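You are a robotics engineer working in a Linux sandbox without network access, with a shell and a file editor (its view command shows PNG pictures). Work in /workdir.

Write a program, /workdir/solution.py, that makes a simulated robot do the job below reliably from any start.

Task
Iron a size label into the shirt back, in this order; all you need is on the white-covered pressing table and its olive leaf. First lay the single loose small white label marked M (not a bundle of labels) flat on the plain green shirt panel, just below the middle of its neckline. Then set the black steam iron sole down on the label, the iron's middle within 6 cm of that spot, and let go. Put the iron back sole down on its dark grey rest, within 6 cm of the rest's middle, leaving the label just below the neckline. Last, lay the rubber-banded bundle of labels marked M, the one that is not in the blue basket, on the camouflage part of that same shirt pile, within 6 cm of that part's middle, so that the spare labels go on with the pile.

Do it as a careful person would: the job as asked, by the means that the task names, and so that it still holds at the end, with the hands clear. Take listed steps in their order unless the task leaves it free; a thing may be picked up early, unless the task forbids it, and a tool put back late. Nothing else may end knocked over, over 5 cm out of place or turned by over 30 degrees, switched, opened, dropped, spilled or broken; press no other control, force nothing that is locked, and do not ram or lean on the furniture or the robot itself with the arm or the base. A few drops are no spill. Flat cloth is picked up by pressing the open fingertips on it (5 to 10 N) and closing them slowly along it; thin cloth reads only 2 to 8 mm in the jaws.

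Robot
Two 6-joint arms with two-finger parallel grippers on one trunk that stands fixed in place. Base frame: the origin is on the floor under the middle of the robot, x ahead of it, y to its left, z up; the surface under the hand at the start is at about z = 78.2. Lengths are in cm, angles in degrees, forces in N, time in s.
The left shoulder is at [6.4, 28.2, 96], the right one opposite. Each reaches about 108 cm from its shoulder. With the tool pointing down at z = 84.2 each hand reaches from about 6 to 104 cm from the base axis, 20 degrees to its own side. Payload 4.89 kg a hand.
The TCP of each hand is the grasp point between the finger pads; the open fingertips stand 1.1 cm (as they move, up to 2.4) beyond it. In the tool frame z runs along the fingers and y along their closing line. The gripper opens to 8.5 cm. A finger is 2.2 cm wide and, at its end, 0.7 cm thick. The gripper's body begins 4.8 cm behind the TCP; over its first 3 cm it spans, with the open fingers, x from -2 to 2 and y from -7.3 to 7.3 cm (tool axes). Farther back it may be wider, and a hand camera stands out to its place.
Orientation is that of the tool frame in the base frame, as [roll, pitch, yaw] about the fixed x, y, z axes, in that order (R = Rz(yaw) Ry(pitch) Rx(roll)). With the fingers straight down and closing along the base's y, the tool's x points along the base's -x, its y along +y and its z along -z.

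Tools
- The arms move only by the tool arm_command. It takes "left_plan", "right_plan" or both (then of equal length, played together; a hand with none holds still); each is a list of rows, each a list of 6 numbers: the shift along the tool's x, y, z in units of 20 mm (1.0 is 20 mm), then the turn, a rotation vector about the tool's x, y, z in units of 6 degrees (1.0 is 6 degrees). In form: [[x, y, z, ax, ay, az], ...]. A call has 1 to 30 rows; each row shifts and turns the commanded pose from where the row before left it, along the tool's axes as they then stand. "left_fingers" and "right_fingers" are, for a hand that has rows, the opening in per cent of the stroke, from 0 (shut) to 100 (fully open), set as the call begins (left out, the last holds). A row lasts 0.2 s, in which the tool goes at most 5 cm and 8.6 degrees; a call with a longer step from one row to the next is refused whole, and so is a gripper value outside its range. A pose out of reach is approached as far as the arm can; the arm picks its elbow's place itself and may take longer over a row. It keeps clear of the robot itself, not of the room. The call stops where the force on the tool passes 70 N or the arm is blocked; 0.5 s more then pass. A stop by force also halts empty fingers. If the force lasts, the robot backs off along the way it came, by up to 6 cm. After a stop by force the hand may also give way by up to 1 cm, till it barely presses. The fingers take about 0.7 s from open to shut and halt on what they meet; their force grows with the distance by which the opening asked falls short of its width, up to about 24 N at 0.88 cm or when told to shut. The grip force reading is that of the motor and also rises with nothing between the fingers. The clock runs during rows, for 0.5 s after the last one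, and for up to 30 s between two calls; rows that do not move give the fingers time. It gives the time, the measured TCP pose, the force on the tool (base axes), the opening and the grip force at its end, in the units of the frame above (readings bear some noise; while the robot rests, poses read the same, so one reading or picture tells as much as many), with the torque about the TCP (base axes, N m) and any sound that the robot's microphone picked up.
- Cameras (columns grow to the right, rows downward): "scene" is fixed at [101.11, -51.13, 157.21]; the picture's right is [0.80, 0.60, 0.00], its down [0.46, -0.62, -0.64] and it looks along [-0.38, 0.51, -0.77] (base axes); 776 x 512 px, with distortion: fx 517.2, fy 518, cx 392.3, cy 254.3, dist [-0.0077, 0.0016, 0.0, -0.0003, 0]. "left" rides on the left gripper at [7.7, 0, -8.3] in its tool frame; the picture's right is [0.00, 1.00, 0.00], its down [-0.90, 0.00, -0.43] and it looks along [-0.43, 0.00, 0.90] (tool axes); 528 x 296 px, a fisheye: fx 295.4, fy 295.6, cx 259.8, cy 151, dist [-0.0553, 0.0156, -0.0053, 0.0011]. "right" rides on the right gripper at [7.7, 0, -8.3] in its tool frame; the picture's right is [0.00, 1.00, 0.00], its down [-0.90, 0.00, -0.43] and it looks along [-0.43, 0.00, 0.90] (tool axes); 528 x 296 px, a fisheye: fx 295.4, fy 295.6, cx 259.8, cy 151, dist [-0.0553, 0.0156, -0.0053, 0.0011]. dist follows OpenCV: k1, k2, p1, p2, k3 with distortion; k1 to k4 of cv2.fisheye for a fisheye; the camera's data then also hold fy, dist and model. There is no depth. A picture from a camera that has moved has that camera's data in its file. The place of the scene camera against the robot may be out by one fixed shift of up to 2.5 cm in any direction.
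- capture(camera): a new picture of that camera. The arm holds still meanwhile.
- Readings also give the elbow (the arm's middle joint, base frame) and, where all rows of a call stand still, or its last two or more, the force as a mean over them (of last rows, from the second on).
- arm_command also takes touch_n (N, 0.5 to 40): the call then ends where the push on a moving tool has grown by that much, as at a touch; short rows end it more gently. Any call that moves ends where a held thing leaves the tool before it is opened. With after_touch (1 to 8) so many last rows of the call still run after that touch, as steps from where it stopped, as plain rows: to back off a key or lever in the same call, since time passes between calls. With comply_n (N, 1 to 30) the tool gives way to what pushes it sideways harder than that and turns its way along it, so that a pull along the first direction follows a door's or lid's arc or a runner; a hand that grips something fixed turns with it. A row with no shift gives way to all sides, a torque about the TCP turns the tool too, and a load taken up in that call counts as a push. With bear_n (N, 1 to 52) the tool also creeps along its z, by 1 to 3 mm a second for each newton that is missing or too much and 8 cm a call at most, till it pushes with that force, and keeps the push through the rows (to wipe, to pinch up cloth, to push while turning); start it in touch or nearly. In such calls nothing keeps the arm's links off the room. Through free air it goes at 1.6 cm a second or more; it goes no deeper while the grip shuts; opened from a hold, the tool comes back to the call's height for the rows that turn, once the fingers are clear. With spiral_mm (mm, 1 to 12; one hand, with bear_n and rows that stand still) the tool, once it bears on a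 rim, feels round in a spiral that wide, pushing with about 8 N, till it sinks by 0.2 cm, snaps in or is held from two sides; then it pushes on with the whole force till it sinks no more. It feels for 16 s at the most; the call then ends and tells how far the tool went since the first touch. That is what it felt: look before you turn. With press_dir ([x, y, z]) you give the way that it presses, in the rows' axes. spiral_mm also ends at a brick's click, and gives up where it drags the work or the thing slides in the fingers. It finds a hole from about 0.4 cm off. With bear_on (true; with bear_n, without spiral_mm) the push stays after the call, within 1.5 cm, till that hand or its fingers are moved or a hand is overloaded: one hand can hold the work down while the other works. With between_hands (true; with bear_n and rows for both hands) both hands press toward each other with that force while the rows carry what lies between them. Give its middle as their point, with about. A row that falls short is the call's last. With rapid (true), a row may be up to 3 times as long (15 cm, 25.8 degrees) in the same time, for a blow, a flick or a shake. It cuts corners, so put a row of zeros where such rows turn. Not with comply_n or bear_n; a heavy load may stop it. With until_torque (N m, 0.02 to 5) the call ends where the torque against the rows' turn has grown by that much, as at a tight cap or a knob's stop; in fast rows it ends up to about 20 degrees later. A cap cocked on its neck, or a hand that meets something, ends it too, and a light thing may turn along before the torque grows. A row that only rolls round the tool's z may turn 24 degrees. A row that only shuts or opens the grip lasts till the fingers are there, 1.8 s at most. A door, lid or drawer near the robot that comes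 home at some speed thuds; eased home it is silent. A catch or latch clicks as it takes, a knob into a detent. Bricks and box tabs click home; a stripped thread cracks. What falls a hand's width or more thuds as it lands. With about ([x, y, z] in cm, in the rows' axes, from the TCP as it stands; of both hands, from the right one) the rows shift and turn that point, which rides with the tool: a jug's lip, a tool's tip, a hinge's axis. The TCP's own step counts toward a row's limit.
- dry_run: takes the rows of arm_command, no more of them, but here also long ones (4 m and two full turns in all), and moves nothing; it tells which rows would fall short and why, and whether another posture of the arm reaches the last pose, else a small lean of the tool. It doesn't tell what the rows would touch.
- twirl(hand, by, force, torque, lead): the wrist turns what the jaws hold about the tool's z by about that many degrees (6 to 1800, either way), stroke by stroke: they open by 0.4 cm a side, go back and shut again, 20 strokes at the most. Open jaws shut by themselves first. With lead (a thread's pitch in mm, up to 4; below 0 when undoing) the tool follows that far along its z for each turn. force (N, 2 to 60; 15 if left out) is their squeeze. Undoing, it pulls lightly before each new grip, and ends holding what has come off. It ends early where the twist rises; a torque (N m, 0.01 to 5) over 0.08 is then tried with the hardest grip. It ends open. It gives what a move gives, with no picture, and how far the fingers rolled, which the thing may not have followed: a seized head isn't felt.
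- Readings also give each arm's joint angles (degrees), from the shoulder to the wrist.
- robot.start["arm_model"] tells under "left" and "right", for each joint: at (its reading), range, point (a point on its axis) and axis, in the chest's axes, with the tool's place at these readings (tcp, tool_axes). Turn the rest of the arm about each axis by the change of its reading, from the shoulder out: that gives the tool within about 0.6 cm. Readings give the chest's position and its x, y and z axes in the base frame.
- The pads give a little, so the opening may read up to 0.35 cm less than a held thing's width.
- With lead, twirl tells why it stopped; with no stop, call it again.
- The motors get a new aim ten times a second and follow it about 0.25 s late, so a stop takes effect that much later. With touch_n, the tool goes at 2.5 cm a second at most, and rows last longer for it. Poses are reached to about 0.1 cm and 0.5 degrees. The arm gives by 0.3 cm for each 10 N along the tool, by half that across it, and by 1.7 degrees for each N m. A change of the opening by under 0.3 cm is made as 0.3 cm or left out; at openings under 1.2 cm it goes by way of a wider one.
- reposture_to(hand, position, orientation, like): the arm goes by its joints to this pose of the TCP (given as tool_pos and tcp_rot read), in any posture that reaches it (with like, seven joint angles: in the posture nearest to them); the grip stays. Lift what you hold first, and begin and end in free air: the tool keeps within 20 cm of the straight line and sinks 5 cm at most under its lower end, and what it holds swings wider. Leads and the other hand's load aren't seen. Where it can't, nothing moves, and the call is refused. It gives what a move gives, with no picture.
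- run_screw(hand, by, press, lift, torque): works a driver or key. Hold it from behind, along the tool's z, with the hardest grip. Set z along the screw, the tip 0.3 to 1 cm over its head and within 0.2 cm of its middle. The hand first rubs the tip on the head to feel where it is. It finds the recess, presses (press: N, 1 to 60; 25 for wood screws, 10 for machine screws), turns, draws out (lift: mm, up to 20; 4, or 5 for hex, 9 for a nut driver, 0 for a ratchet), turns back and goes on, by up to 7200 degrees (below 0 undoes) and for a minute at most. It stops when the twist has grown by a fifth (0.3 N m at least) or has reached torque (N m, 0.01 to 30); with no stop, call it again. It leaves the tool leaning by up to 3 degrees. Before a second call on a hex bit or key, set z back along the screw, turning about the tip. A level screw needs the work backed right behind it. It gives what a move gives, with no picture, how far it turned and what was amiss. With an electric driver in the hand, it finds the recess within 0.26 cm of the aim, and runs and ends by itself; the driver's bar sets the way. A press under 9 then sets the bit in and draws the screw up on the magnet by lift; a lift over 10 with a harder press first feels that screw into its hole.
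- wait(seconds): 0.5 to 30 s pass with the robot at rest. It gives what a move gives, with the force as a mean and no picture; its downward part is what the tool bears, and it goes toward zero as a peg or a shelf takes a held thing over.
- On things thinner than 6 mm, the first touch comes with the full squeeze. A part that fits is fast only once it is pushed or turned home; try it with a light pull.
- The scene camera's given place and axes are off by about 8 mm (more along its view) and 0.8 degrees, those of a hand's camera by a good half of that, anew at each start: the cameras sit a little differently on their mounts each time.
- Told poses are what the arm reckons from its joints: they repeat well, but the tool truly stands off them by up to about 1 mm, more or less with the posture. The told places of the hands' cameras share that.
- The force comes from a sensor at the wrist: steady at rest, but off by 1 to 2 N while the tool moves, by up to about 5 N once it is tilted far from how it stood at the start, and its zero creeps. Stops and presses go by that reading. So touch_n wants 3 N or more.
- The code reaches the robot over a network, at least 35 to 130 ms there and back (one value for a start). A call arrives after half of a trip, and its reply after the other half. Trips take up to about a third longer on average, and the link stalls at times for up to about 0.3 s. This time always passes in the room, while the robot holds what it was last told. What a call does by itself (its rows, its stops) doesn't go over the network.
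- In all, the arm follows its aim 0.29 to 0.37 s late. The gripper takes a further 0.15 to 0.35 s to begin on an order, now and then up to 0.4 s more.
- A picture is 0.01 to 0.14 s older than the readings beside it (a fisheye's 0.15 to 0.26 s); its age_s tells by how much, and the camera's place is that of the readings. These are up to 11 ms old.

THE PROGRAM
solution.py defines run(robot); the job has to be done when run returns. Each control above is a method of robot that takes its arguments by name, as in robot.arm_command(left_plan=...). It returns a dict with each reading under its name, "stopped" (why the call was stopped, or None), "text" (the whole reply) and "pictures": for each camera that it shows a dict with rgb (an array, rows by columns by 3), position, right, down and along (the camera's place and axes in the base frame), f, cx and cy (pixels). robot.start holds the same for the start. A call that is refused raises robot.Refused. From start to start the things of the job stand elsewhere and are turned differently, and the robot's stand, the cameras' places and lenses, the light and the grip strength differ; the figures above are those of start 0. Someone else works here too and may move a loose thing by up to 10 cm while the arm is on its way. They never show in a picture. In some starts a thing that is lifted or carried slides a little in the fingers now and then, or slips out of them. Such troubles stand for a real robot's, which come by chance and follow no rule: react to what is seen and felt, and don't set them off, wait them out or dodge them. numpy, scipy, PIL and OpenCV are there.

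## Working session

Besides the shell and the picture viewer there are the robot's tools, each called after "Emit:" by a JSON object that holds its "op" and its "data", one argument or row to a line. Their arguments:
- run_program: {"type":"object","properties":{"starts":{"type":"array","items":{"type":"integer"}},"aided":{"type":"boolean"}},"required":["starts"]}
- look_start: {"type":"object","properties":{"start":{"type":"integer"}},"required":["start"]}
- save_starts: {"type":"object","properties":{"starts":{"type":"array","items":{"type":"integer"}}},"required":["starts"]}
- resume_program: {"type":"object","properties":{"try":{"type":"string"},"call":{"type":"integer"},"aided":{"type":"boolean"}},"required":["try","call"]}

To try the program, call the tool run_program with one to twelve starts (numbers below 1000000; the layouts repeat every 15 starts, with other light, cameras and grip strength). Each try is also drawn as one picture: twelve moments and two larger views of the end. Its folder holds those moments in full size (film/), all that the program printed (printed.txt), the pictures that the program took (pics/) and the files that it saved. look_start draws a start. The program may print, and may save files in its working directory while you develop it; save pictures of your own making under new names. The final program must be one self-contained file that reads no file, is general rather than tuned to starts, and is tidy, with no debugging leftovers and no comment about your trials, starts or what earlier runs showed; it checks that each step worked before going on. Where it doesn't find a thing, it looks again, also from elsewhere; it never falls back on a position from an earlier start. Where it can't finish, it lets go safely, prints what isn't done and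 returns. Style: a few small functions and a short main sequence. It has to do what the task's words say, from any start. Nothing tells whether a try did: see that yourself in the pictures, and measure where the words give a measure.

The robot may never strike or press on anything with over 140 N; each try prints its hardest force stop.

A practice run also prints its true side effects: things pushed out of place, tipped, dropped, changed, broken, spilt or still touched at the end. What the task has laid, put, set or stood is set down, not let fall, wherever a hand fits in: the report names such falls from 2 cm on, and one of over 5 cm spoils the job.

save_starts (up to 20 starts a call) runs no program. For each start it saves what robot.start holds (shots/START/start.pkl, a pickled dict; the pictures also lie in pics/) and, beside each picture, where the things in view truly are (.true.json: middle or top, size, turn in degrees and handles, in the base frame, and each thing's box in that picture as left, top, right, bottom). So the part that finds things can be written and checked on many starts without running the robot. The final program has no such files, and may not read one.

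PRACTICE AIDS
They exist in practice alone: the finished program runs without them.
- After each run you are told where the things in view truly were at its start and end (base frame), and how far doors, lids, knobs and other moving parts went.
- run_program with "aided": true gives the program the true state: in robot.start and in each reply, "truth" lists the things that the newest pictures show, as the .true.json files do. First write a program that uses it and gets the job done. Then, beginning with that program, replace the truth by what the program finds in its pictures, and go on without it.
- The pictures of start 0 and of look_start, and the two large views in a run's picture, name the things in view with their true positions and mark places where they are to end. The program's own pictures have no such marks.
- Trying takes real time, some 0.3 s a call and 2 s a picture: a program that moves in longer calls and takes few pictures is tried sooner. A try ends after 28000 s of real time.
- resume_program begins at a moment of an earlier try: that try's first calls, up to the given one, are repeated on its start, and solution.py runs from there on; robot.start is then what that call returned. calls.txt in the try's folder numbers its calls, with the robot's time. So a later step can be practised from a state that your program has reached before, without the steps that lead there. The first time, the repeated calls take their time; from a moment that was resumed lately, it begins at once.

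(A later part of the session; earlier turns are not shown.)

View /tmp/a1.png

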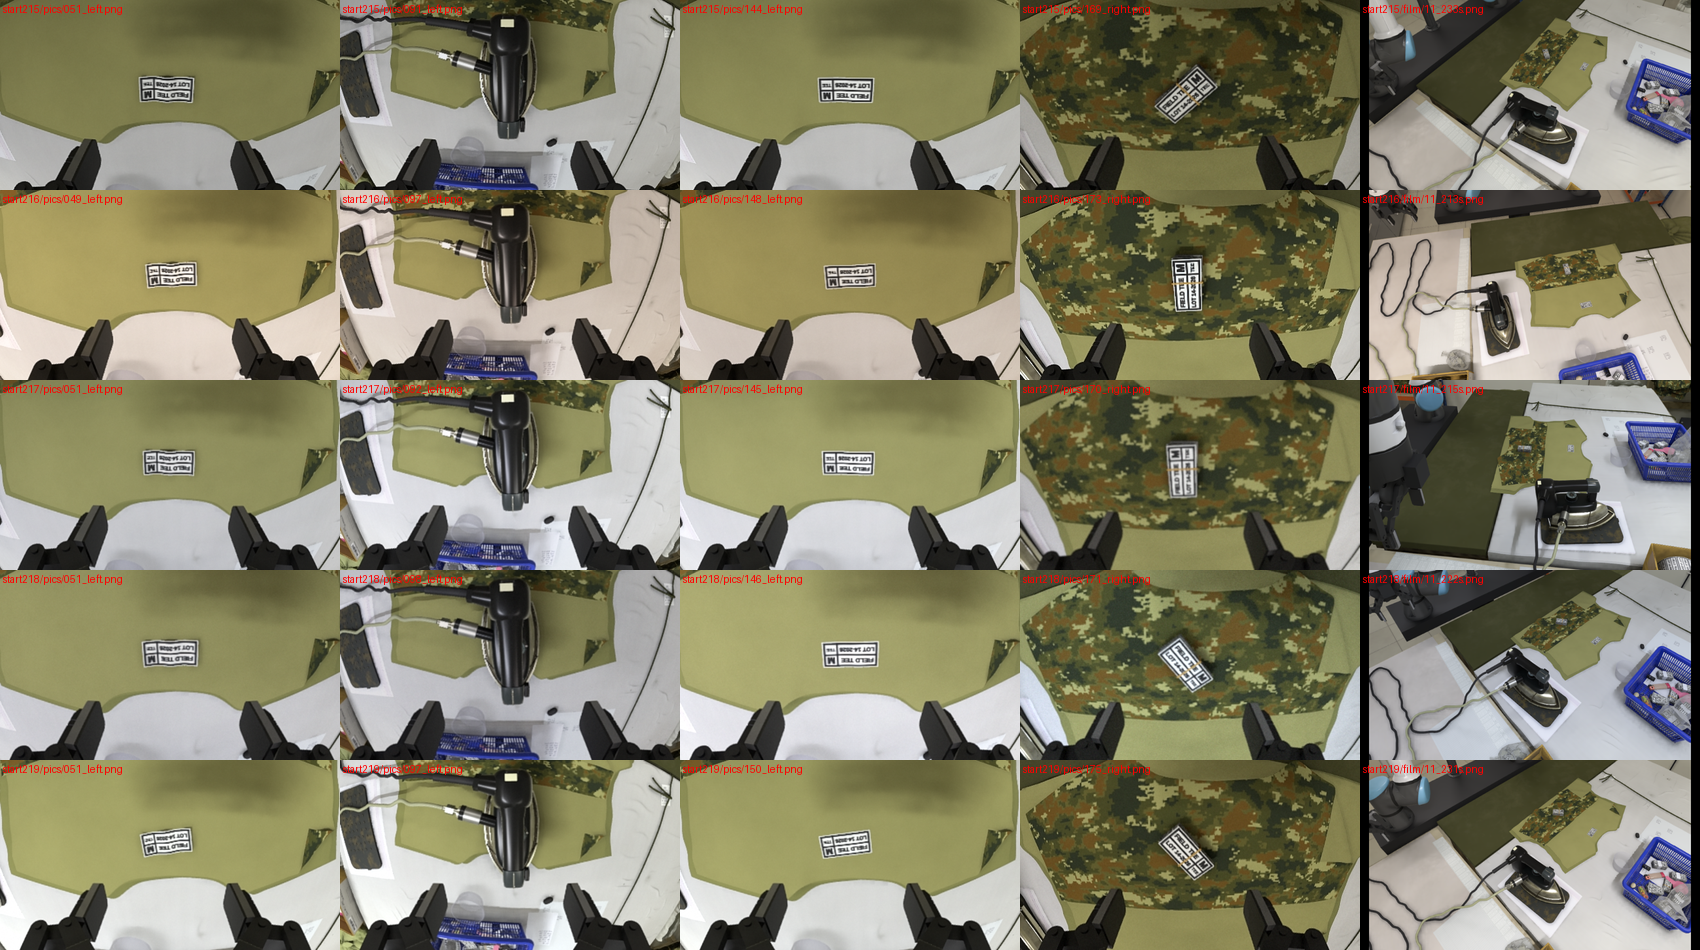

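View /tmp/a2.png

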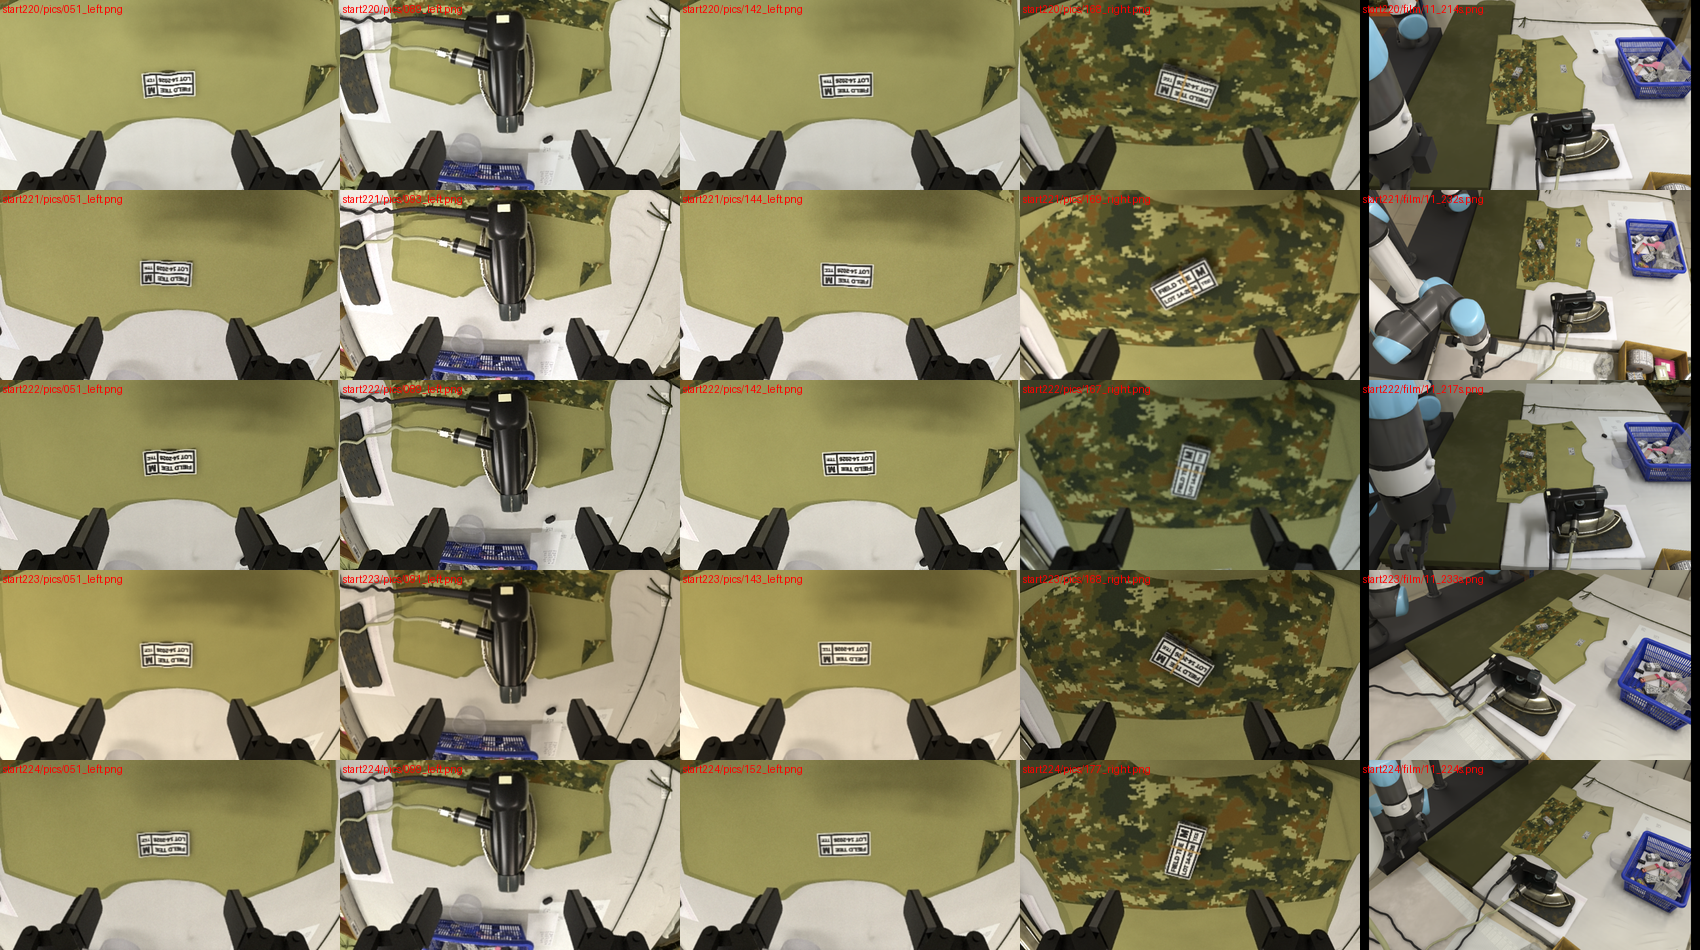

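Emit:
{"op": "run_program", "data": {
  "starts": [4801,17342,23903,38119,45270,56786,67014,78433,89557,90145,123457,654326]
}}

```text
start 4801: the program ran to its end; ended at 236 s after 155 calls; force stops 0; side effects: none; picture: runs/024_start4801/film.png
truly, at the start (base frame, cm): size label middle [38.0, 15.0, 78.0], its own corners [[35.0, 16.2, 78.0], [38.9, 11.9, 78.0], [41.0, 13.8, 78.0], [37.1, 18.1, 78.0]], 100% lying open; panel neck area top [80.0, 26.3, 78.0], turned -90.0 degrees; steam iron middle [81.2, -16.0, 86.3], turned 17.0 degrees; pressing table top [96.0, 40.0, 78.0], turned -90.0 degrees; iron rest middle [81.6, -15.6, 78.6], turned -82.0 degrees; rubber-banded label bundle middle [33.2, -0.5, 78.8], turned -158.0 degrees; shirt back panel middle [59.0, 25.9, 78.3], its own corners [[49.4, 54.8, 78.3], [50.0, -2.5, 78.2], [53.8, -0.6, 78.4], [61.1, 42.0, 78.5]], 57% lying open; iron heat dial middle [78.7, -12.6, 87.1], turned to 180.0 degrees (shut 0.0, open 240.0); shirt back panel middle [67.3, 26.8, 78.2], its own corners [[48.4, 54.3, 78.2], [49.9, -1.2, 78.2], [84.6, 1.2, 78.2], [77.6, 46.3, 78.3]], 100% lying open; shirt back panel middle [67.9, 26.1, 78.1], its own corners [[49.2, 55.6, 78.1], [50.1, -4.2, 78.0], [85.5, -1.1, 78.0], [83.1, 54.2, 78.1]], 100% lying open; shirt back panel middle [67.7, 27.7, 78.0], its own corners [[47.9, 56.2, 78.0], [50.4, -2.3, 78.0], [85.4, 1.4, 78.0], [82.6, 56.3, 78.0]], 100% lying open; steam button middle [83.5, -9.6, 91.8], slid to -0.0 (shut 0.0, open 0.4); uncut label strip middle [56.6, -35.8, 75.0], its own corners [[26.5, -28.5, 75.0], [25.7, -34.3, 75.0], [86.7, -43.1, 75.0], [87.5, -37.3, 75.0]], 100% lying open; loose paper leaf middle [82.6, -16.5, 78.1],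 its own corners [[67.4, -8.7, 78.1], [68.6, -26.3, 78.1], [97.7, -24.3, 78.1], [96.6, -6.8, 78.2]], 100% lying open; loose paper leaf middle [82.6, -15.9, 78.1], its own corners [[67.6, -7.2, 78.1], [68.4, -25.9, 78.0], [97.6, -24.7, 78.1], [96.8, -5.9, 78.1]], 100% lying open; loose paper leaf middle [82.6, -15.3, 78.0], its own corners [[67.3, -6.4, 78.1], [68.8, -26.4, 78.0], [97.9, -24.2, 78.0], [96.4, -4.3, 78.0]], 100% lying open
truly, at the end (base frame, cm): size label middle [80.5, 27.3, 78.3], its own corners [[79.0, 30.1, 78.3], [79.2, 24.4, 78.3], [82.0, 24.5, 78.3], [81.8, 30.2, 78.3]], 100% lying open; panel neck area top [80.0, 26.3, 78.0], turned -90.0 degrees; steam iron middle [80.2, -17.4, 86.3], turned 9.0 degrees; pressing table top [96.0, 40.0, 78.0], turned -90.0 degrees; iron rest middle [81.6, -15.7, 78.6], turned -82.0 degrees; rubber-banded label bundle middle [60.2, 23.4, 79.2], turned -161.0 degrees; iron cord middle [46.3, -66.5, 77.4]; iron plug middle [48.0, -87.7, 97.0], turned 180.0 degrees; looped cloth scrap middle [61.0, 68.7, 78.5]; iron mains switch middle [59.0, -87.3, 96.9], turned to 14.0 degrees (shut -14.0, open 14.0); bundle ticket middle [61.6, 71.9, 78.0], its own corners [[58.1, 73.5, 78.0], [59.1, 69.0, 78.0], [65.1, 70.4, 78.0], [64.1, 74.9, 78.0]], 100% lying open; uncut label strip middle [57.2, -34.0, 75.0], its own corners [[26.6, -29.6, 75.0], [26.3, -35.4, 75.0], [87.8, -38.4, 75.0], [88.1, -32.6, 75.0]], 100% lying open; shirt back panel middle [59.0, 25.9, 78.3], its own corners [[49.4, 54.8, 78.3], [50.0, -2.5, 78.2], [53.8, -0.6, 78.4], [61.1, 42.0, 78.5]], 57% lying open; water hose middle [84.6, -65.0, 87.9]
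truly, parts that move: iron heat dial turns from 0 (shut) to 240 (open) degrees: 180 at the start, 180 to 180 on the way, 180 at the end; steam button slides from 0 (shut) to 4 (open) mm: -0 at the start, -0 to -0 on the way, -0 at the end; binder clip handle turns from 0 (shut) to 36 (open) degrees: -0 at the start, -0 to -0 on the way, -0 at the end; iron mains switch turns from -14 (shut) to 14 (open) degrees: 14 at the start, 14 to 14 on the way, 14 at the end

start 17342: the program ran to its end; ended at 229 s after 148 calls; force stops 0; side effects: none; picture: runs/024_start17342/film.png
truly, at the start (base frame, cm): size label middle [38.0, 5.0, 78.0], its own corners [[35.0, 6.2, 78.0], [38.9, 1.9, 78.0], [41.0, 3.8, 78.0], [37.1, 8.1, 78.0]], 100% lying open; panel neck area top [80.0, 16.3, 78.0], turned -90.0 degrees; steam iron middle [81.2, -26.0, 86.3], turned 17.0 degrees; pressing table top [96.0, 30.0, 78.0], turned -90.0 degrees; iron rest middle [81.6, -25.6, 78.6], turned -82.0 degrees; rubber-banded label bundle middle [40.3, -20.2, 78.8], turned 48.0 degrees; shirt back panel middle [59.0, 15.9, 78.3], its own corners [[49.4, 44.8, 78.3], [50.0, -12.5, 78.2], [53.8, -10.6, 78.4], [61.1, 32.0, 78.5]], 57% lying open; shirt back panel middle [67.3, 16.8, 78.2], its own corners [[48.4, 44.3, 78.2], [49.9, -11.2, 78.2], [84.6, -8.8, 78.2], [77.6, 36.3, 78.3]], 100% lying open; shirt back panel middle [67.7, 17.7, 78.0], its own corners [[47.9, 46.2, 78.0], [50.4, -12.3, 78.0], [85.4, -8.6, 78.0], [82.6, 46.3, 78.0]], 100% lying open; shirt back panel middle [67.9, 16.1, 78.1], its own corners [[49.2, 45.6, 78.1], [50.1, -14.2, 78.0], [85.5, -11.1, 78.0], [83.1, 44.2, 78.1]], 100% lying open; iron heat dial middle [78.7, -22.6, 87.1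], turned to 180.0 degrees (shut 0.0, open 240.0); steam button middle [83.5, -19.6, 91.8], slid to -0.0 (shut 0.0, open 0.4)
truly, at the end (base frame, cm): size label middle [80.2, 17.3, 78.3], its own corners [[78.8, 20.2, 78.3], [78.9, 14.5, 78.3], [81.6, 14.5, 78.3], [81.6, 20.2, 78.3]], 100% lying open; panel neck area top [80.0, 16.3, 78.0], turned -90.0 degrees; steam iron middle [80.7, -27.2, 86.3], turned 8.0 degrees; pressing table top [96.0, 30.0, 78.0], turned -90.0 degrees; iron rest middle [81.7, -25.7, 78.6], turned -82.0 degrees; rubber-banded label bundle middle [59.7, 13.0, 79.2], turned 48.0 degrees; looped cloth scrap middle [61.0, 58.7, 78.5]; bundle ticket middle [61.6, 61.9, 78.0], its own corners [[58.1, 63.5, 78.0], [59.1, 59.0, 78.0], [65.1, 60.4, 78.0], [64.1, 64.9, 78.0]], 100% lying open; uncut label strip middle [57.1, -44.1, 75.0], its own corners [[26.5, -39.4, 75.0], [26.1, -45.2, 75.0], [87.6, -48.8, 75.0], [88.0, -43.0, 75.0]], 100% lying open; iron cord middle [46.0, -76.2, 77.4]
truly, parts that move: iron heat dial turns from 0 (shut) to 240 (open) degrees: 180 at the start, 180 to 180 on the way, 180 at the end; steam button slides from 0 (shut) to 4 (open) mm: -0 at the start, -0 to -0 on the way, -0 at the end; binder clip handle turns from 0 (shut) to 36 (open) degrees: -0 at the start, -0 to -0 on the way, -0 at the end; lighter trigger slides from 0 (shut) to 5 (open) mm: -0 at the start, -0 to -0 on the way, -0 at the end; split ring turns from -85 (shut) to 85 (open) degrees: -20.4 at the start, -20.4 to -20.4 on the way, -20.4 at the end

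start 23903: the program ran to its end; ended at 222 s after 146 calls; force stops 0; side effects: none; picture: runs/024_start23903/film.png
truly, at the start (base frame, cm): size label middle [43.0, 5.0, 78.0], its own corners [[40.0, 6.2, 78.0], [43.9, 1.9, 78.0], [46.0, 3.8, 78.0], [42.1, 8.1, 78.0]], 100% lying open; panel neck area top [85.0, 16.3, 78.0], turned -90.0 degrees; steam iron middle [86.2, -26.0, 86.3], turned 17.0 degrees; pressing table top [101.0, 30.0, 78.0], turned -90.0 degrees; iron rest middle [86.6, -25.6, 78.6], turned -82.0 degrees; rubber-banded label bundle middle [35.3, -34.1, 78.8], turned 37.0 degrees; shirt back panel middle [64.0, 15.9, 78.3], its own corners [[54.4, 44.8, 78.3], [55.0, -12.5, 78.2], [58.8, -10.6, 78.4], [66.1, 32.0, 78.5]], 57% lying open; iron heat dial middle [83.7, -22.6, 87.1], turned to 180.0 degrees (shut 0.0, open 240.0); shirt back panel middle [72.3, 16.8, 78.2], its own corners [[53.4, 44.3, 78.2], [54.9, -11.2, 78.2], [89.6, -8.8, 78.2], [82.6, 36.3, 78.3]], 100% lying open; shirt back panel middle [72.7, 17.7, 78.0], its own corners [[52.9, 46.2, 78.0], [55.4, -12.3, 78.0], [90.4, -8.6, 78.0], [87.6, 46.3, 78.0]], 100% lying open; shirt back panel middle [72.9, 16.1, 78.1], its own corners [[54.2, 45.6, 78.1], [55.1, -14.2, 78.0], [90.5, -11.1, 78.0], [88.1, 44.2, 78.1]], 100% lying open; steam button middle [88.5, -19.6, 91.8], slid to -0.0 (shut 0.0, open 0.4); uncut label strip middle [61.6, -45.8, 75.0], its own corners [[31.5, -38.5, 75.0], [30.7, -44.3, 75.0], [91.7, -53.1, 75.0], [92.5, -47.3, 75.0]], 100% lying open; loose paper leaf middle [87.6, -26.5, 78.1], its own corners [[72.4, -18.7, 78.1], [73.6, -36.3, 78.1], [102.7, -34.3, 78.1], [101.6, -16.8, 78.2]], 100% lying open; loose paper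 leaf middle [87.6, -25.9, 78.1], its own corners [[72.6, -17.2, 78.1], [73.4, -35.9, 78.0], [102.6, -34.7, 78.1], [101.8, -15.9, 78.1]], 100% lying open; loose paper leaf middle [87.6, -25.3, 78.0], its own corners [[72.3, -16.4, 78.1], [73.8, -36.4, 78.0], [102.9, -34.2, 78.0], [101.4, -14.3, 78.0]], 100% lying open
truly, at the end (base frame, cm): size label middle [84.8, 16.6, 78.3], its own corners [[83.3, 19.4, 78.3], [83.6, 13.6, 78.3], [86.4, 13.8, 78.3], [86.1, 19.5, 78.3]], 100% lying open; panel neck area top [85.0, 16.3, 78.0], turned -90.0 degrees; steam iron middle [85.9, -26.3, 86.3], turned 8.0 degrees; pressing table top [101.0, 30.0, 78.0], turned -90.0 degrees; iron rest middle [88.5, -25.8, 78.6], turned -72.0 degrees; rubber-banded label bundle middle [64.3, 12.8, 79.2], turned 37.0 degrees; looped cloth scrap middle [66.0, 58.7, 78.5]; bundle ticket middle [66.6, 61.9, 78.0], its own corners [[63.1, 63.5, 78.0], [64.1, 59.0, 78.0], [70.1, 60.4, 78.0], [69.1, 64.9, 78.0]], 100% lying open; uncut label strip middle [62.2, -43.9, 75.0], its own corners [[31.6, -39.5, 75.0], [31.3, -45.3, 75.0], [92.8, -48.3, 75.0], [93.1, -42.5, 75.0]], 100% lying open; iron cord middle [51.7, -76.1, 77.4]
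truly, parts that move: iron heat dial turns from 0 (shut) to 240 (open) degrees: 180 at the start, 180 to 180 on the way, 180 at the end; steam button slides from 0 (shut) to 4 (open) mm: -0 at the start, -0 to -0 on the way, -0 at the end; binder clip handle turns from 0 (shut) to 36 (open) degrees: -0 at the start, -0 to -0 on the way, -0 at the end; lighter trigger slides from 0 (shut) to 5 (open) mm: -0 at the start, -0 to -0 on the way, -0 at the end; split ring turns from -85 (shut) to 85 (open) degrees: -20.4 at the start, -20.4 to -20.4 on the way, -20.4 at the end

start 38119: the program ran to its end; ended at 244 s after 156 calls; force stops 0; side effects: none; picture: runs/024_start38119/film.png
truly, at the start (base frame, cm): size label middle [43.0, 15.0, 78.0], its own corners [[40.0, 16.2, 78.0], [43.9, 11.9, 78.0], [46.0, 13.8, 78.0], [42.1, 18.1, 78.0]], 100% lying open; panel neck area top [85.0, 26.3, 78.0], turned -90.0 degrees; steam iron middle [86.2, -16.0, 86.3], turned 17.0 degrees; pressing table top [101.0, 40.0, 78.0], turned -90.0 degrees; iron rest middle [86.6, -15.6, 78.6], turned -82.0 degrees; rubber-banded label bundle middle [26.7, -2.8, 78.8], turned 111.0 degrees; iron heat dial middle [83.7, -12.6, 87.1], turned to 180.0 degrees (shut 0.0, open 240.0); steam button middle [88.5, -9.6, 91.8], slid to -0.0 (shut 0.0, open 0.4); shirt back panel middle [64.0, 25.9, 78.3], its own corners [[54.4, 54.8, 78.3], [55.0, -2.5, 78.2], [58.8, -0.6, 78.4], [66.1, 42.0, 78.5]], 57% lying open; shirt back panel middle [72.3, 26.8, 78.2], its own corners [[53.4, 54.3, 78.2], [54.9, -1.2, 78.2], [89.6, 1.2, 78.2], [82.6, 46.3, 78.3]], 100% lying open; shirt back panel middle [72.9, 26.1, 78.1], its own corners [[54.2, 55.6, 78.1],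 [55.1, -4.2, 78.0], [90.5, -1.1, 78.0], [88.1, 54.2, 78.1]], 100% lying open; shirt back panel middle [72.7, 27.7, 78.0], its own corners [[52.9, 56.2, 78.0], [55.4, -2.3, 78.0], [90.4, 1.4, 78.0], [87.6, 56.3, 78.0]], 100% lying open; uncut label strip middle [61.6, -35.8, 75.0], its own corners [[31.5, -28.5, 75.0], [30.7, -34.3, 75.0], [91.7, -43.1, 75.0], [92.5, -37.3, 75.0]], 100% lying open; loose paper leaf middle [87.6, -15.3, 78.0], its own corners [[72.3, -6.4, 78.1], [73.8, -26.4, 78.0], [102.9, -24.2, 78.0], [101.4, -4.3, 78.0]], 100% lying open; loose paper leaf middle [87.6, -14.8, 78.0], its own corners [[72.4, -5.1, 78.0], [73.6, -26.1, 78.0], [102.8, -24.5, 78.0], [101.6, -3.5, 78.0]], 100% lying open; loose paper leaf middle [87.6, -15.9, 78.1], its own corners [[72.6, -7.2, 78.1], [73.4, -25.9, 78.0], [102.6, -24.7, 78.1], [101.8, -5.9, 78.1]], 100% lying open
truly, at the end (base frame, cm): size label middle [85.4, 28.1, 78.3], its own corners [[84.1, 31.1, 78.3], [83.9, 25.3, 78.3], [86.7, 25.2, 78.3], [86.9, 31.0, 78.3]], 100% lying open; panel neck area top [85.0, 26.3, 78.0], turned -90.0 degrees; steam iron middle [85.3, -16.9, 86.3], turned 8.0 degrees; pressing table top [101.0, 40.0, 78.0], turned -90.0 degrees; iron rest middle [86.8, -15.7, 78.6], turned -82.0 degrees; rubber-banded label bundle middle [65.0, 22.7, 79.2], turned 111.0 degrees; iron cord middle [51.3, -66.6, 77.4]; iron plug middle [53.0, -87.7, 97.0], turned 180.0 degrees; looped cloth scrap middle [66.0, 68.7, 78.5]; iron mains switch middle [64.0, -87.3, 96.9], turned to 14.0 degrees (shut -14.0, open 14.0); bundle ticket middle [66.6, 71.9, 78.0], its own corners [[63.1, 73.5, 78.0], [64.1, 69.0, 78.0], [70.1, 70.4, 78.0], [69.1, 74.9, 78.0]], 100% lying open; uncut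 label strip middle [61.8, -34.1, 75.0], its own corners [[31.2, -29.4, 75.0], [30.9, -35.2, 75.0], [92.4, -38.7, 75.0], [92.7, -32.9, 75.0]], 100% lying open; shirt back panel middle [64.0, 25.9, 78.3], its own corners [[54.4, 54.8, 78.3], [55.0, -2.5, 78.2], [58.8, -0.6, 78.4], [66.1, 42.0, 78.5]], 57% lying open
truly, parts that move: iron heat dial turns from 0 (shut) to 240 (open) degrees: 180 at the start, 180 to 180 on the way, 180 at the end; steam button slides from 0 (shut) to 4 (open) mm: -0 at the start, -0 to -0 on the way, -0 at the end; lighter trigger slides from 0 (shut) to 5 (open) mm: -0 at the start, -0 to -0 on the way, -0 at the end; binder clip handle turns from 0 (shut) to 36 (open) degrees: -0 at the start, -0 to -0 on the way, -0 at the end; iron mains switch turns from -14 (shut) to 14 (open) degrees: 14 at the start, 14 to 14 on the way, 14 at the end

start 45270: the program ran to its end; ended at 227 s after 150 calls; force stops 0; side effects: none; picture: runs/024_start45270/film.png
truly, at the start (base frame, cm): size label middle [38.0, 15.0, 78.0], its own corners [[35.0, 16.2, 78.0], [38.9, 11.9, 78.0], [41.0, 13.8, 78.0], [37.1, 18.1, 78.0]], 100% lying open; panel neck area top [80.0, 26.3, 78.0], turned -90.0 degrees; steam iron middle [81.2, -16.0, 86.3], turned 17.0 degrees; pressing table top [96.0, 40.0, 78.0], turned -90.0 degrees; iron rest middle [81.6, -15.6, 78.6], turned -82.0 degrees; rubber-banded label bundle middle [22.6, -7.7, 78.8], turned -31.0 degrees; shirt back panel middle [59.0, 25.9, 78.3], its own corners [[49.4, 54.8, 78.3], [50.0, -2.5, 78.2], [53.8, -0.6, 78.4], [61.1, 42.0, 78.5]], 57% lying open; shirt back panel middle [67.3, 26.8, 78.2], its own corners [[48.4, 54.3, 78.2], [49.9, -1.2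, 78.2], [84.6, 1.2, 78.2], [77.6, 46.3, 78.3]], 100% lying open; shirt back panel middle [67.7, 27.7, 78.0], its own corners [[47.9, 56.2, 78.0], [50.4, -2.3, 78.0], [85.4, 1.4, 78.0], [82.6, 56.3, 78.0]], 100% lying open; shirt back panel middle [67.9, 26.1, 78.1], its own corners [[49.2, 55.6, 78.1], [50.1, -4.2, 78.0], [85.5, -1.1, 78.0], [83.1, 54.2, 78.1]], 100% lying open; iron heat dial middle [78.7, -12.5, 87.1], turned to 180.0 degrees (shut 0.0, open 240.0); steam button middle [83.5, -9.6, 91.8], slid to -0.0 (shut 0.0, open 0.4); loose paper leaf middle [82.6, -14.8, 78.0], its own corners [[67.4, -5.1, 78.0], [68.6, -26.1, 78.0], [97.8, -24.5, 78.0], [96.6, -3.5, 78.0]], 100% lying open; loose paper leaf middle [82.6, -15.3, 78.0], its own corners [[67.3, -6.4, 78.1], [68.8, -26.4, 78.0], [97.9, -24.2, 78.0], [96.4, -4.3, 78.0]], 100% lying open; loose paper leaf middle [82.6, -15.9, 78.1], its own corners [[67.6, -7.2, 78.1], [68.4, -25.9, 78.0], [97.6, -24.7, 78.1], [96.8, -5.9, 78.1]], 100% lying open; loose paper leaf middle [82.6, -16.5, 78.1], its own corners [[67.4, -8.7, 78.1], [68.6, -26.3, 78.1], [97.7, -24.3, 78.1], [96.6, -6.8, 78.2]], 100% lying open
truly, at the end (base frame, cm): size label middle [80.2, 26.9, 78.3], its own corners [[78.6, 29.6, 78.3], [79.0, 23.9, 78.3], [81.8, 24.1, 78.3], [81.4, 29.8, 78.3]], 100% lying open; panel neck area top [80.0, 26.3, 78.0], turned -90.0 degrees; steam iron middle [80.5, -16.9, 86.3], turned 8.0 degrees; pressing table top [96.0, 40.0, 78.0], turned -90.0 degrees; iron rest middle [82.5, -15.8, 78.6], turned -83.0 degrees; rubber-banded label bundle middle [59.7, 23.1, 79.2], turned -31.0 degrees; iron cord middle [45.4, -67.1, 77.4]; iron plug middle [48.0, -87.7, 97.0], turned 180.0 degrees;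 looped cloth scrap middle [61.0, 68.7, 78.5]; iron mains switch middle [59.0, -87.3, 96.9], turned to 14.0 degrees (shut -14.0, open 14.0); bundle ticket middle [61.6, 71.9, 78.0], its own corners [[58.1, 73.5, 78.0], [59.1, 69.0, 78.0], [65.1, 70.4, 78.0], [64.1, 74.9, 78.0]], 100% lying open; uncut label strip middle [57.0, -34.1, 75.0], its own corners [[26.4, -29.4, 75.0], [26.1, -35.2, 75.0], [87.6, -38.7, 75.0], [87.9, -33.0, 75.0]], 100% lying open; shirt back panel middle [59.0, 25.9, 78.3], its own corners [[49.4, 54.8, 78.3], [50.0, -2.5, 78.2], [53.8, -0.6, 78.4], [61.1, 42.0, 78.5]], 57% lying open; water hose middle [85.3, -64.9, 87.9]
truly, parts that move: iron heat dial turns from 0 (shut) to 240 (open) degrees: 180 at the start, 180 to 180 on the way, 180 at the end; steam button slides from 0 (shut) to 4 (open) mm: -0 at the start, -0 to -0 on the way, -0 at the end; binder clip handle turns from 0 (shut) to 36 (open) degrees: -0 at the start, -0 to -0 on the way, -0 at the end; lighter trigger slides from 0 (shut) to 5 (open) mm: -0 at the start, -0 to -0 on the way, -0 at the end; iron mains switch turns from -14 (shut) to 14 (open) degrees: 14 at the start, 14 to 14 on the way, 14 at the end

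start 56786: the program ran to its end; ended at 256 s after 165 calls; force stops 0; side effects: none; picture: runs/024_start56786/film.png
truly, at the start (base frame, cm): size label middle [38.0, 10.0, 78.0], its own corners [[35.0, 11.2, 78.0], [38.9, 6.9, 78.0], [41.0, 8.8, 78.0], [37.1, 13.1, 78.0]], 100% lying open; panel neck area top [80.0, 21.3, 78.0], turned -90.0 degrees; steam iron middle [81.2, -21.0, 86.3], turned 17.0 degrees; pressing table top [96.0, 35.0, 78.0], turned -90.0 degrees; iron rest middle [81.6, -20.6, 78.6], turned -82.0 degrees; rubber-banded label bundle middle [27.1, -22.0, 78.8], turned 118.0 degrees; iron heat dial middle [78.7, -17.6, 87.1], turned to 180.0 degrees (shut 0.0, open 240.0); uncut label strip middle [56.6, -40.8, 75.0], its own corners [[26.5, -33.5, 75.0], [25.7, -39.3, 75.0], [86.7, -48.1, 75.0], [87.5, -42.3, 75.0]], 100% lying open; steam button middle [83.5, -14.6, 91.8], slid to -0.0 (shut 0.0, open 0.4); shirt back panel middle [67.7, 22.7, 78.0], its own corners [[47.9, 51.2, 78.0], [50.4, -7.3, 78.0], [85.4, -3.6, 78.0], [82.6, 51.3, 78.0]], 100% lying open; shirt back panel middle [67.3, 21.8, 78.2], its own corners [[48.4, 49.3, 78.2], [49.9, -6.2, 78.2], [84.6, -3.8, 78.2], [77.6, 41.3, 78.3]], 100% lying open; shirt back panel middle [59.0, 20.9, 78.3], its own corners [[49.4, 49.8, 78.3], [50.0, -7.5, 78.2], [53.8, -5.6, 78.4], [61.1, 37.0, 78.5]], 57% lying open; shirt back panel middle [67.9, 21.1, 78.1], its own corners [[49.2, 50.6, 78.1], [50.1, -9.2, 78.0], [85.5, -6.1, 78.0], [83.1, 49.2, 78.1]], 100% lying open; loose paper leaf middle [82.6, -21.5, 78.1], its own corners [[67.4, -13.7, 78.1], [68.6, -31.3, 78.1], [97.7, -29.3, 78.1], [96.6, -11.8, 78.2]], 100% lying open; loose paper leaf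 middle [82.6, -20.9, 78.1], its own corners [[67.6, -12.2, 78.1], [68.4, -30.9, 78.0], [97.6, -29.7, 78.1], [96.8, -10.9, 78.1]], 100% lying open; loose paper leaf middle [82.6, -20.3, 78.0], its own corners [[67.3, -11.4, 78.1], [68.8, -31.4, 78.0], [97.9, -29.2, 78.0], [96.4, -9.3, 78.0]], 100% lying open
truly, at the end (base frame, cm): size label middle [80.3, 22.0, 78.3], its own corners [[78.8, 24.8, 78.3], [79.0, 19.0, 78.3], [81.8, 19.2, 78.3], [81.6, 24.9, 78.3]], 100% lying open; panel neck area top [80.0, 21.3, 78.0], turned -90.0 degrees; steam iron middle [80.9, -22.2, 86.3], turned 8.0 degrees; pressing table top [96.0, 35.0, 78.0], turned -90.0 degrees; iron rest middle [81.5, -20.9, 78.6], turned -80.0 degrees; rubber-banded label bundle middle [59.7, 17.8, 79.2], turned 117.0 degrees; looped cloth scrap middle [61.0, 63.7, 78.5]; bundle ticket middle [61.6, 66.9, 78.0], its own corners [[58.1, 68.5, 78.0], [59.1, 64.0, 78.0], [65.1, 65.4, 78.0], [64.1, 69.9, 78.0]], 100% lying open; iron cord middle [46.3, -71.3, 77.4]; uncut label strip middle [57.1, -39.1, 75.0], its own corners [[26.5, -34.5, 75.0], [26.2, -40.3, 75.0], [87.7, -43.6, 75.0], [88.0, -37.8, 75.0]], 100% lying open; iron plug middle [48.0, -92.7, 97.0], turned 180.0 degrees; iron mains switch middle [59.0, -92.3, 96.9], turned to 14.0 degrees (shut -14.0, open 14.0)
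truly, parts that move: iron heat dial turns from 0 (shut) to 240 (open) degrees: 180 at the start, 180 to 180 on the way, 180 at the end; steam button slides from 0 (shut) to 4 (open) mm: -0 at the start, -0 to -0 on the way, -0 at the end; binder clip handle turns from 0 (shut) to 36 (open) degrees: -0 at the start, -0 to -0 on the way, -0 at the end; lighter trigger slides from 0 (shut) to 5 (open) mm: -0 at the start, -0 to -0 on the way, -0 at the end; iron mains switch turns from -14 (shut) to 14 (open) degrees: 14 at the start, 14 to 14 on the way, 14 at the end

start 67014: the program ran to its end; ended at 214 s after 148 calls; force stops 0; side effects: none; picture: runs/024_start67014/film.png
truly, at the start (base frame, cm): size label middle [38.0, 15.0, 78.0], its own corners [[35.0, 16.2, 78.0], [38.9, 11.9, 78.0], [41.0, 13.8, 78.0], [37.1, 18.1, 78.0]], 100% lying open; panel neck area top [80.0, 26.3, 78.0], turned -90.0 degrees; steam iron middle [81.2, -16.0, 86.3], turned 17.0 degrees; pressing table top [96.0, 40.0, 78.0], turned -90.0 degrees; iron rest middle [81.6, -15.6, 78.6], turned -82.0 degrees; rubber-banded label bundle middle [38.0, -24.5, 78.8], turned 40.0 degrees; shirt back panel middle [59.0, 25.9, 78.3], its own corners [[49.4, 54.8, 78.3], [50.0, -2.5, 78.2], [53.8, -0.6, 78.4], [61.1, 42.0, 78.5]], 57% lying open; shirt back panel middle [67.3, 26.8, 78.2], its own corners [[48.4, 54.3, 78.2], [49.9, -1.2, 78.2], [84.6, 1.2, 78.2], [77.6, 46.3, 78.3]], 100% lying open; shirt back panel middle [67.7, 27.7, 78.0], its own corners [[47.9, 56.2, 78.0], [50.4, -2.3, 78.0], [85.4, 1.4, 78.0], [82.6, 56.3, 78.0]], 100% lying open; shirt back panel middle [67.9, 26.1, 78.1], its own corners [[49.2, 55.6, 78.1], [50.1, -4.2,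 78.0], [85.5, -1.1, 78.0], [83.1, 54.2, 78.1]], 100% lying open; iron heat dial middle [78.7, -12.6, 87.1], turned to 180.0 degrees (shut 0.0, open 240.0); steam button middle [83.5, -9.6, 91.8], slid to -0.0 (shut 0.0, open 0.4); uncut label strip middle [56.6, -35.8, 75.0], its own corners [[26.5, -28.5, 75.0], [25.7, -34.3, 75.0], [86.7, -43.1, 75.0], [87.5, -37.3, 75.0]], 100% lying open; loose paper leaf middle [82.6, -16.5, 78.1], its own corners [[67.4, -8.7, 78.1], [68.6, -26.3, 78.1], [97.7, -24.3, 78.1], [96.6, -6.8, 78.2]], 100% lying open; loose paper leaf middle [82.6, -15.9, 78.1], its own corners [[67.6, -7.2, 78.1], [68.4, -25.9, 78.0], [97.6, -24.7, 78.1], [96.8, -5.9, 78.1]], 100% lying open; loose paper leaf middle [82.6, -15.3, 78.0], its own corners [[67.3, -6.4, 78.1], [68.8, -26.4, 78.0], [97.9, -24.2, 78.0], [96.4, -4.3, 78.0]], 100% lying open
truly, at the end (base frame, cm): size label middle [80.5, 26.8, 78.3], its own corners [[79.0, 29.6, 78.3], [79.1, 23.9, 78.3], [81.9, 24.0, 78.3], [81.8, 29.7, 78.3]], 100% lying open; panel neck area top [80.0, 26.3, 78.0], turned -90.0 degrees; steam iron middle [80.8, -17.2, 86.3], turned 8.0 degrees; pressing table top [96.0, 40.0, 78.0], turned -90.0 degrees; iron rest middle [81.8, -15.8, 78.6], turned -82.0 degrees; rubber-banded label bundle middle [60.0, 22.8, 79.2], turned 41.0 degrees; iron cord middle [44.9, -67.4, 77.4]; iron plug middle [48.0, -87.7, 97.0], turned 180.0 degrees; looped cloth scrap middle [61.0, 68.7, 78.5]; iron mains switch middle [59.0, -87.3, 96.9], turned to 14.0 degrees (shut -14.0, open 14.0); bundle ticket middle [61.6, 71.9, 78.0], its own corners [[58.1, 73.5, 78.0], [59.1, 69.0, 78.0], [65.1, 70.4, 78.0], [64.1, 74.9, 78.0]], 100% lying open; uncut label strip middle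 [57.0, -34.3, 75.0], its own corners [[26.5, -29.3, 75.0], [26.1, -35.1, 75.0], [87.5, -39.3, 75.0], [87.9, -33.5, 75.0]], 100% lying open; shirt back panel middle [59.0, 25.9, 78.3], its own corners [[49.4, 54.8, 78.3], [50.0, -2.5, 78.2], [53.8, -0.6, 78.4], [61.1, 42.0, 78.5]], 57% lying open
truly, parts that move: iron heat dial turns from 0 (shut) to 240 (open) degrees: 180 at the start, 180 to 180 on the way, 180 at the end; steam button slides from 0 (shut) to 4 (open) mm: -0 at the start, -0 to -0 on the way, -0 at the end; binder clip handle turns from 0 (shut) to 36 (open) degrees: -0 at the start, -0 to -0 on the way, -0 at the end; lighter trigger slides from 0 (shut) to 5 (open) mm: -0 at the start, -0 to -0 on the way, -0 at the end; split ring turns from -85 (shut) to 85 (open) degrees: -20.4 at the start, -20.4 to -20.4 on the way, -20.4 at the end; iron mains switch turns from -14 (shut) to 14 (open) degrees: 14 at the start, 14 to 14 on the way, 14 at the end

start 78433: the program ran to its end; ended at 217 s after 143 calls; force stops 0; side effects: none; picture: runs/024_start78433/film.png
truly, at the start (base frame, cm): size label middle [38.0, 10.0, 78.0], its own corners [[35.0, 11.2, 78.0], [38.9, 6.9, 78.0], [41.0, 8.8, 78.0], [37.1, 13.1, 78.0]], 100% lying open; panel neck area top [80.0, 21.3, 78.0], turned -90.0 degrees; steam iron middle [81.2, -21.0, 86.3], turned 17.0 degrees; pressing table top [96.0, 35.0, 78.0], turned -90.0 degrees; iron rest middle [81.6, -20.6, 78.6], turned -82.0 degrees; rubber-banded label bundle middle [41.6, 3.3, 78.8], turned -121.0 degrees; iron heat dial middle [78.7, -17.6, 87.1], turned to 180.0 degrees (shut 0.0, open 240.0); steam button middle [83.5, -14.6, 91.8], slid to -0.0 (shut 0.0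, open 0.4); shirt back panel middle [59.0, 20.9, 78.3], its own corners [[49.4, 49.8, 78.3], [50.0, -7.5, 78.2], [53.8, -5.6, 78.4], [61.1, 37.0, 78.5]], 57% lying open; shirt back panel middle [67.3, 21.8, 78.2], its own corners [[48.4, 49.3, 78.2], [49.9, -6.2, 78.2], [84.6, -3.8, 78.2], [77.6, 41.3, 78.3]], 100% lying open; shirt back panel middle [67.7, 22.7, 78.0], its own corners [[47.9, 51.2, 78.0], [50.4, -7.3, 78.0], [85.4, -3.6, 78.0], [82.6, 51.3, 78.0]], 100% lying open; shirt back panel middle [67.9, 21.1, 78.1], its own corners [[49.2, 50.6, 78.1], [50.1, -9.2, 78.0], [85.5, -6.1, 78.0], [83.1, 49.2, 78.1]], 100% lying open; loose paper leaf middle [82.6, -21.5, 78.1], its own corners [[67.4, -13.7, 78.1], [68.6, -31.3, 78.1], [97.7, -29.3, 78.1], [96.6, -11.8, 78.2]], 100% lying open; loose paper leaf middle [82.6, -20.9, 78.1], its own corners [[67.6, -12.2, 78.1], [68.4, -30.9, 78.0], [97.6, -29.7, 78.1], [96.8, -10.9, 78.1]], 100% lying open; loose paper leaf middle [82.6, -20.3, 78.0], its own corners [[67.3, -11.4, 78.1], [68.8, -31.4, 78.0], [97.9, -29.2, 78.0], [96.4, -9.3, 78.0]], 100% lying open; loose paper leaf middle [82.6, -19.8, 78.0], its own corners [[67.4, -10.1, 78.0], [68.6, -31.1, 78.0], [97.8, -29.5, 78.0], [96.6, -8.5, 78.0]], 100% lying open
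truly, at the end (base frame, cm): size label middle [80.3, 22.9, 78.3], its own corners [[78.9, 25.8, 78.3], [78.9, 20.1, 78.3], [81.7, 20.1, 78.3], [81.7, 25.8, 78.3]], 99% lying open; panel neck area top [80.0, 21.3, 78.0], turned -90.0 degrees; steam iron middle [80.6, -21.8, 86.3], turned 8.0 degrees; pressing table top [96.0, 35.0, 78.0], turned -90.0 degrees; iron rest middle [81.8, -20.7, 78.6], turned -83.0 degrees; rubber-banded label bundle middle [60.0, 18.6, 79.2], turned -121.0 degrees; looped cloth scrap middle [61.0, 63.7, 78.5]; bundle ticket middle [61.6, 66.9, 78.0], its own corners [[58.1, 68.5, 78.0], [59.1, 64.0, 78.0], [65.1, 65.4, 78.0], [64.1, 69.9, 78.0]], 100% lying open; iron cord middle [45.1, -72.3, 77.4]; uncut label strip middle [57.3, -38.8, 75.0], its own corners [[26.6, -34.6, 75.0], [26.4, -40.4, 75.0], [87.9, -42.9, 75.0], [88.2, -37.1, 75.0]], 100% lying open; iron plug middle [48.0, -92.7, 97.0], turned 180.0 degrees; iron mains switch middle [59.0, -92.3, 96.9], turned to 14.0 degrees (shut -14.0, open 14.0)
truly, parts that move: iron heat dial turns from 0 (shut) to 240 (open) degrees: 180 at the start, 180 to 180 on the way, 180 at the end; steam button slides from 0 (shut) to 4 (open) mm: -0 at the start, -0 to -0 on the way, -0 at the end; binder clip handle turns from 0 (shut) to 36 (open) degrees: -0 at the start, -0 to -0 on the way, -0 at the end; lighter trigger slides from 0 (shut) to 5 (open) mm: -0 at the start, -0 to -0 on the way, -0 at the end; split ring turns from -85 (shut) to 85 (open) degrees: -20.4 at the start, -20.4 to -20.4 on the way, -20.4 at the end; iron mains switch turns from -14 (shut) to 14 (open) degrees: 14 at the start, 14 to 14 on the way, 14 at the end

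start 89557: the program ran to its end; ended at 223 s after 141 calls; force stops 0; side effects: none; picture: runs/024_start89557/film.png
truly, at the start (base frame, cm): size label middle [38.0, 10.0, 78.0], its own corners [[35.0, 11.2, 78.0], [38.9, 6.9, 78.0], [41.0, 8.8, 78.0], [37.1, 13.1, 78.0]], 100% lying open; panel neck area top [80.0, 21.3, 78.0], turned -90.0 degrees; steam iron middle [81.2, -21.0, 86.3], turned 17.0 degrees; pressing table top [96.0, 35.0, 78.0], turned -90.0 degrees; iron rest middle [81.6, -20.6, 78.6], turned -82.0 degrees; rubber-banded label bundle middle [45.1, -15.4, 78.8], turned -177.0 degrees; iron heat dial middle [78.7, -17.5, 87.1], turned to 180.0 degrees (shut 0.0, open 240.0); shirt back panel middle [59.0, 20.9, 78.3], its own corners [[49.4, 49.8, 78.3], [50.0, -7.4, 78.2], [53.8, -5.6, 78.4], [61.1, 37.0, 78.5]], 57% lying open; steam button middle [83.5, -14.6, 91.8], slid to -0.0 (shut 0.0, open 0.4); shirt back panel middle [67.3, 21.8, 78.2], its own corners [[48.4, 49.3, 78.2], [49.9, -6.1, 78.2], [84.6, -3.8, 78.2], [77.6, 41.3, 78.3]], 100% lying open; shirt back panel middle [67.9, 21.1, 78.1], its own corners [[49.2, 50.6, 78.1], [50.1, -9.2, 78.0], [85.5, -6.1, 78.0], [83.1, 49.2, 78.1]], 100% lying open; shirt back panel middle [67.6, 22.7, 78.0], its own corners [[47.9, 51.2, 78.0], [50.4, -7.3, 78.0], [85.4, -3.6, 78.0], [82.6, 51.3, 78.0]], 100% lying open; loose paper leaf middle [82.6, -19.8, 78.0], its own corners [[67.4, -10.1, 78.0], [68.6, -31.1, 78.0], [97.8, -29.5, 78.0], [96.6, -8.5, 78.0]], 100% lying open; loose paper leaf middle [82.6, -20.3, 78.0], its own corners [[67.3, -11.4, 78.1], [68.8, -31.3, 78.0], [97.9, -29.2, 78.0], [96.4, -9.3, 78.0]], 100% lying open; loose paper leaf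 middle [82.6, -20.9, 78.1], its own corners [[67.6, -12.1, 78.1], [68.4, -30.9, 78.0], [97.6, -29.7, 78.1], [96.8, -10.9, 78.1]], 100% lying open; loose paper leaf middle [82.6, -21.5, 78.1], its own corners [[67.4, -13.7, 78.1], [68.6, -31.3, 78.1], [97.8, -29.3, 78.1], [96.6, -11.7, 78.2]], 100% lying open
truly, at the end (base frame, cm): size label middle [80.1, 22.7, 78.3], its own corners [[78.6, 25.5, 78.3], [78.8, 19.8, 78.3], [81.6, 19.9, 78.3], [81.4, 25.6, 78.3]], 100% lying open; panel neck area top [80.0, 21.3, 78.0], turned -90.0 degrees; steam iron middle [80.4, -22.1, 86.3], turned 8.0 degrees; pressing table top [96.0, 35.0, 78.0], turned -90.0 degrees; iron rest middle [82.0, -20.8, 78.6], turned -82.0 degrees; rubber-banded label bundle middle [59.6, 18.0, 79.2], turned -179.0 degrees; looped cloth scrap middle [61.0, 63.7, 78.5]; bundle ticket middle [61.6, 67.0, 78.0], its own corners [[58.0, 68.5, 78.0], [59.1, 64.0, 78.0], [65.1, 65.4, 78.0], [64.1, 69.9, 78.0]], 100% lying open; iron cord middle [45.1, -72.4, 77.4]; uncut label strip middle [57.3, -38.8, 75.0], its own corners [[26.6, -34.5, 75.0], [26.4, -40.3, 75.0], [87.9, -43.1, 75.0], [88.2, -37.3, 75.0]], 100% lying open; iron plug middle [48.0, -92.7, 97.0], turned -180.0 degrees; iron mains switch middle [59.0, -92.3, 96.9], turned to 14.0 degrees (shut -14.0, open 14.0)
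truly, parts that move: iron heat dial turns from 0 (shut) to 240 (open) degrees: 180 at the start, 180 to 180 on the way, 180 at the end; steam button slides from 0 (shut) to 4 (open) mm: -0 at the start, -0 to -0 on the way, -0 at the end; binder clip handle turns from 0 (shut) to 36 (open) degrees: -0 at the start, -0 to -0 on the way, -0 at the end; lighter trigger slides from 0 (shut) to 5 (open) mm: -0 at the start, -0 to -0 on the way, -0 at the end; iron mains switch turns from -14 (shut) to 14 (open) degrees: 14 at the start, 14 to 14 on the way, 14 at the end

start 90145: the program ran to its end; ended at 224 s after 143 calls; force stops 0; side effects: none; picture: runs/024_start90145/film.png
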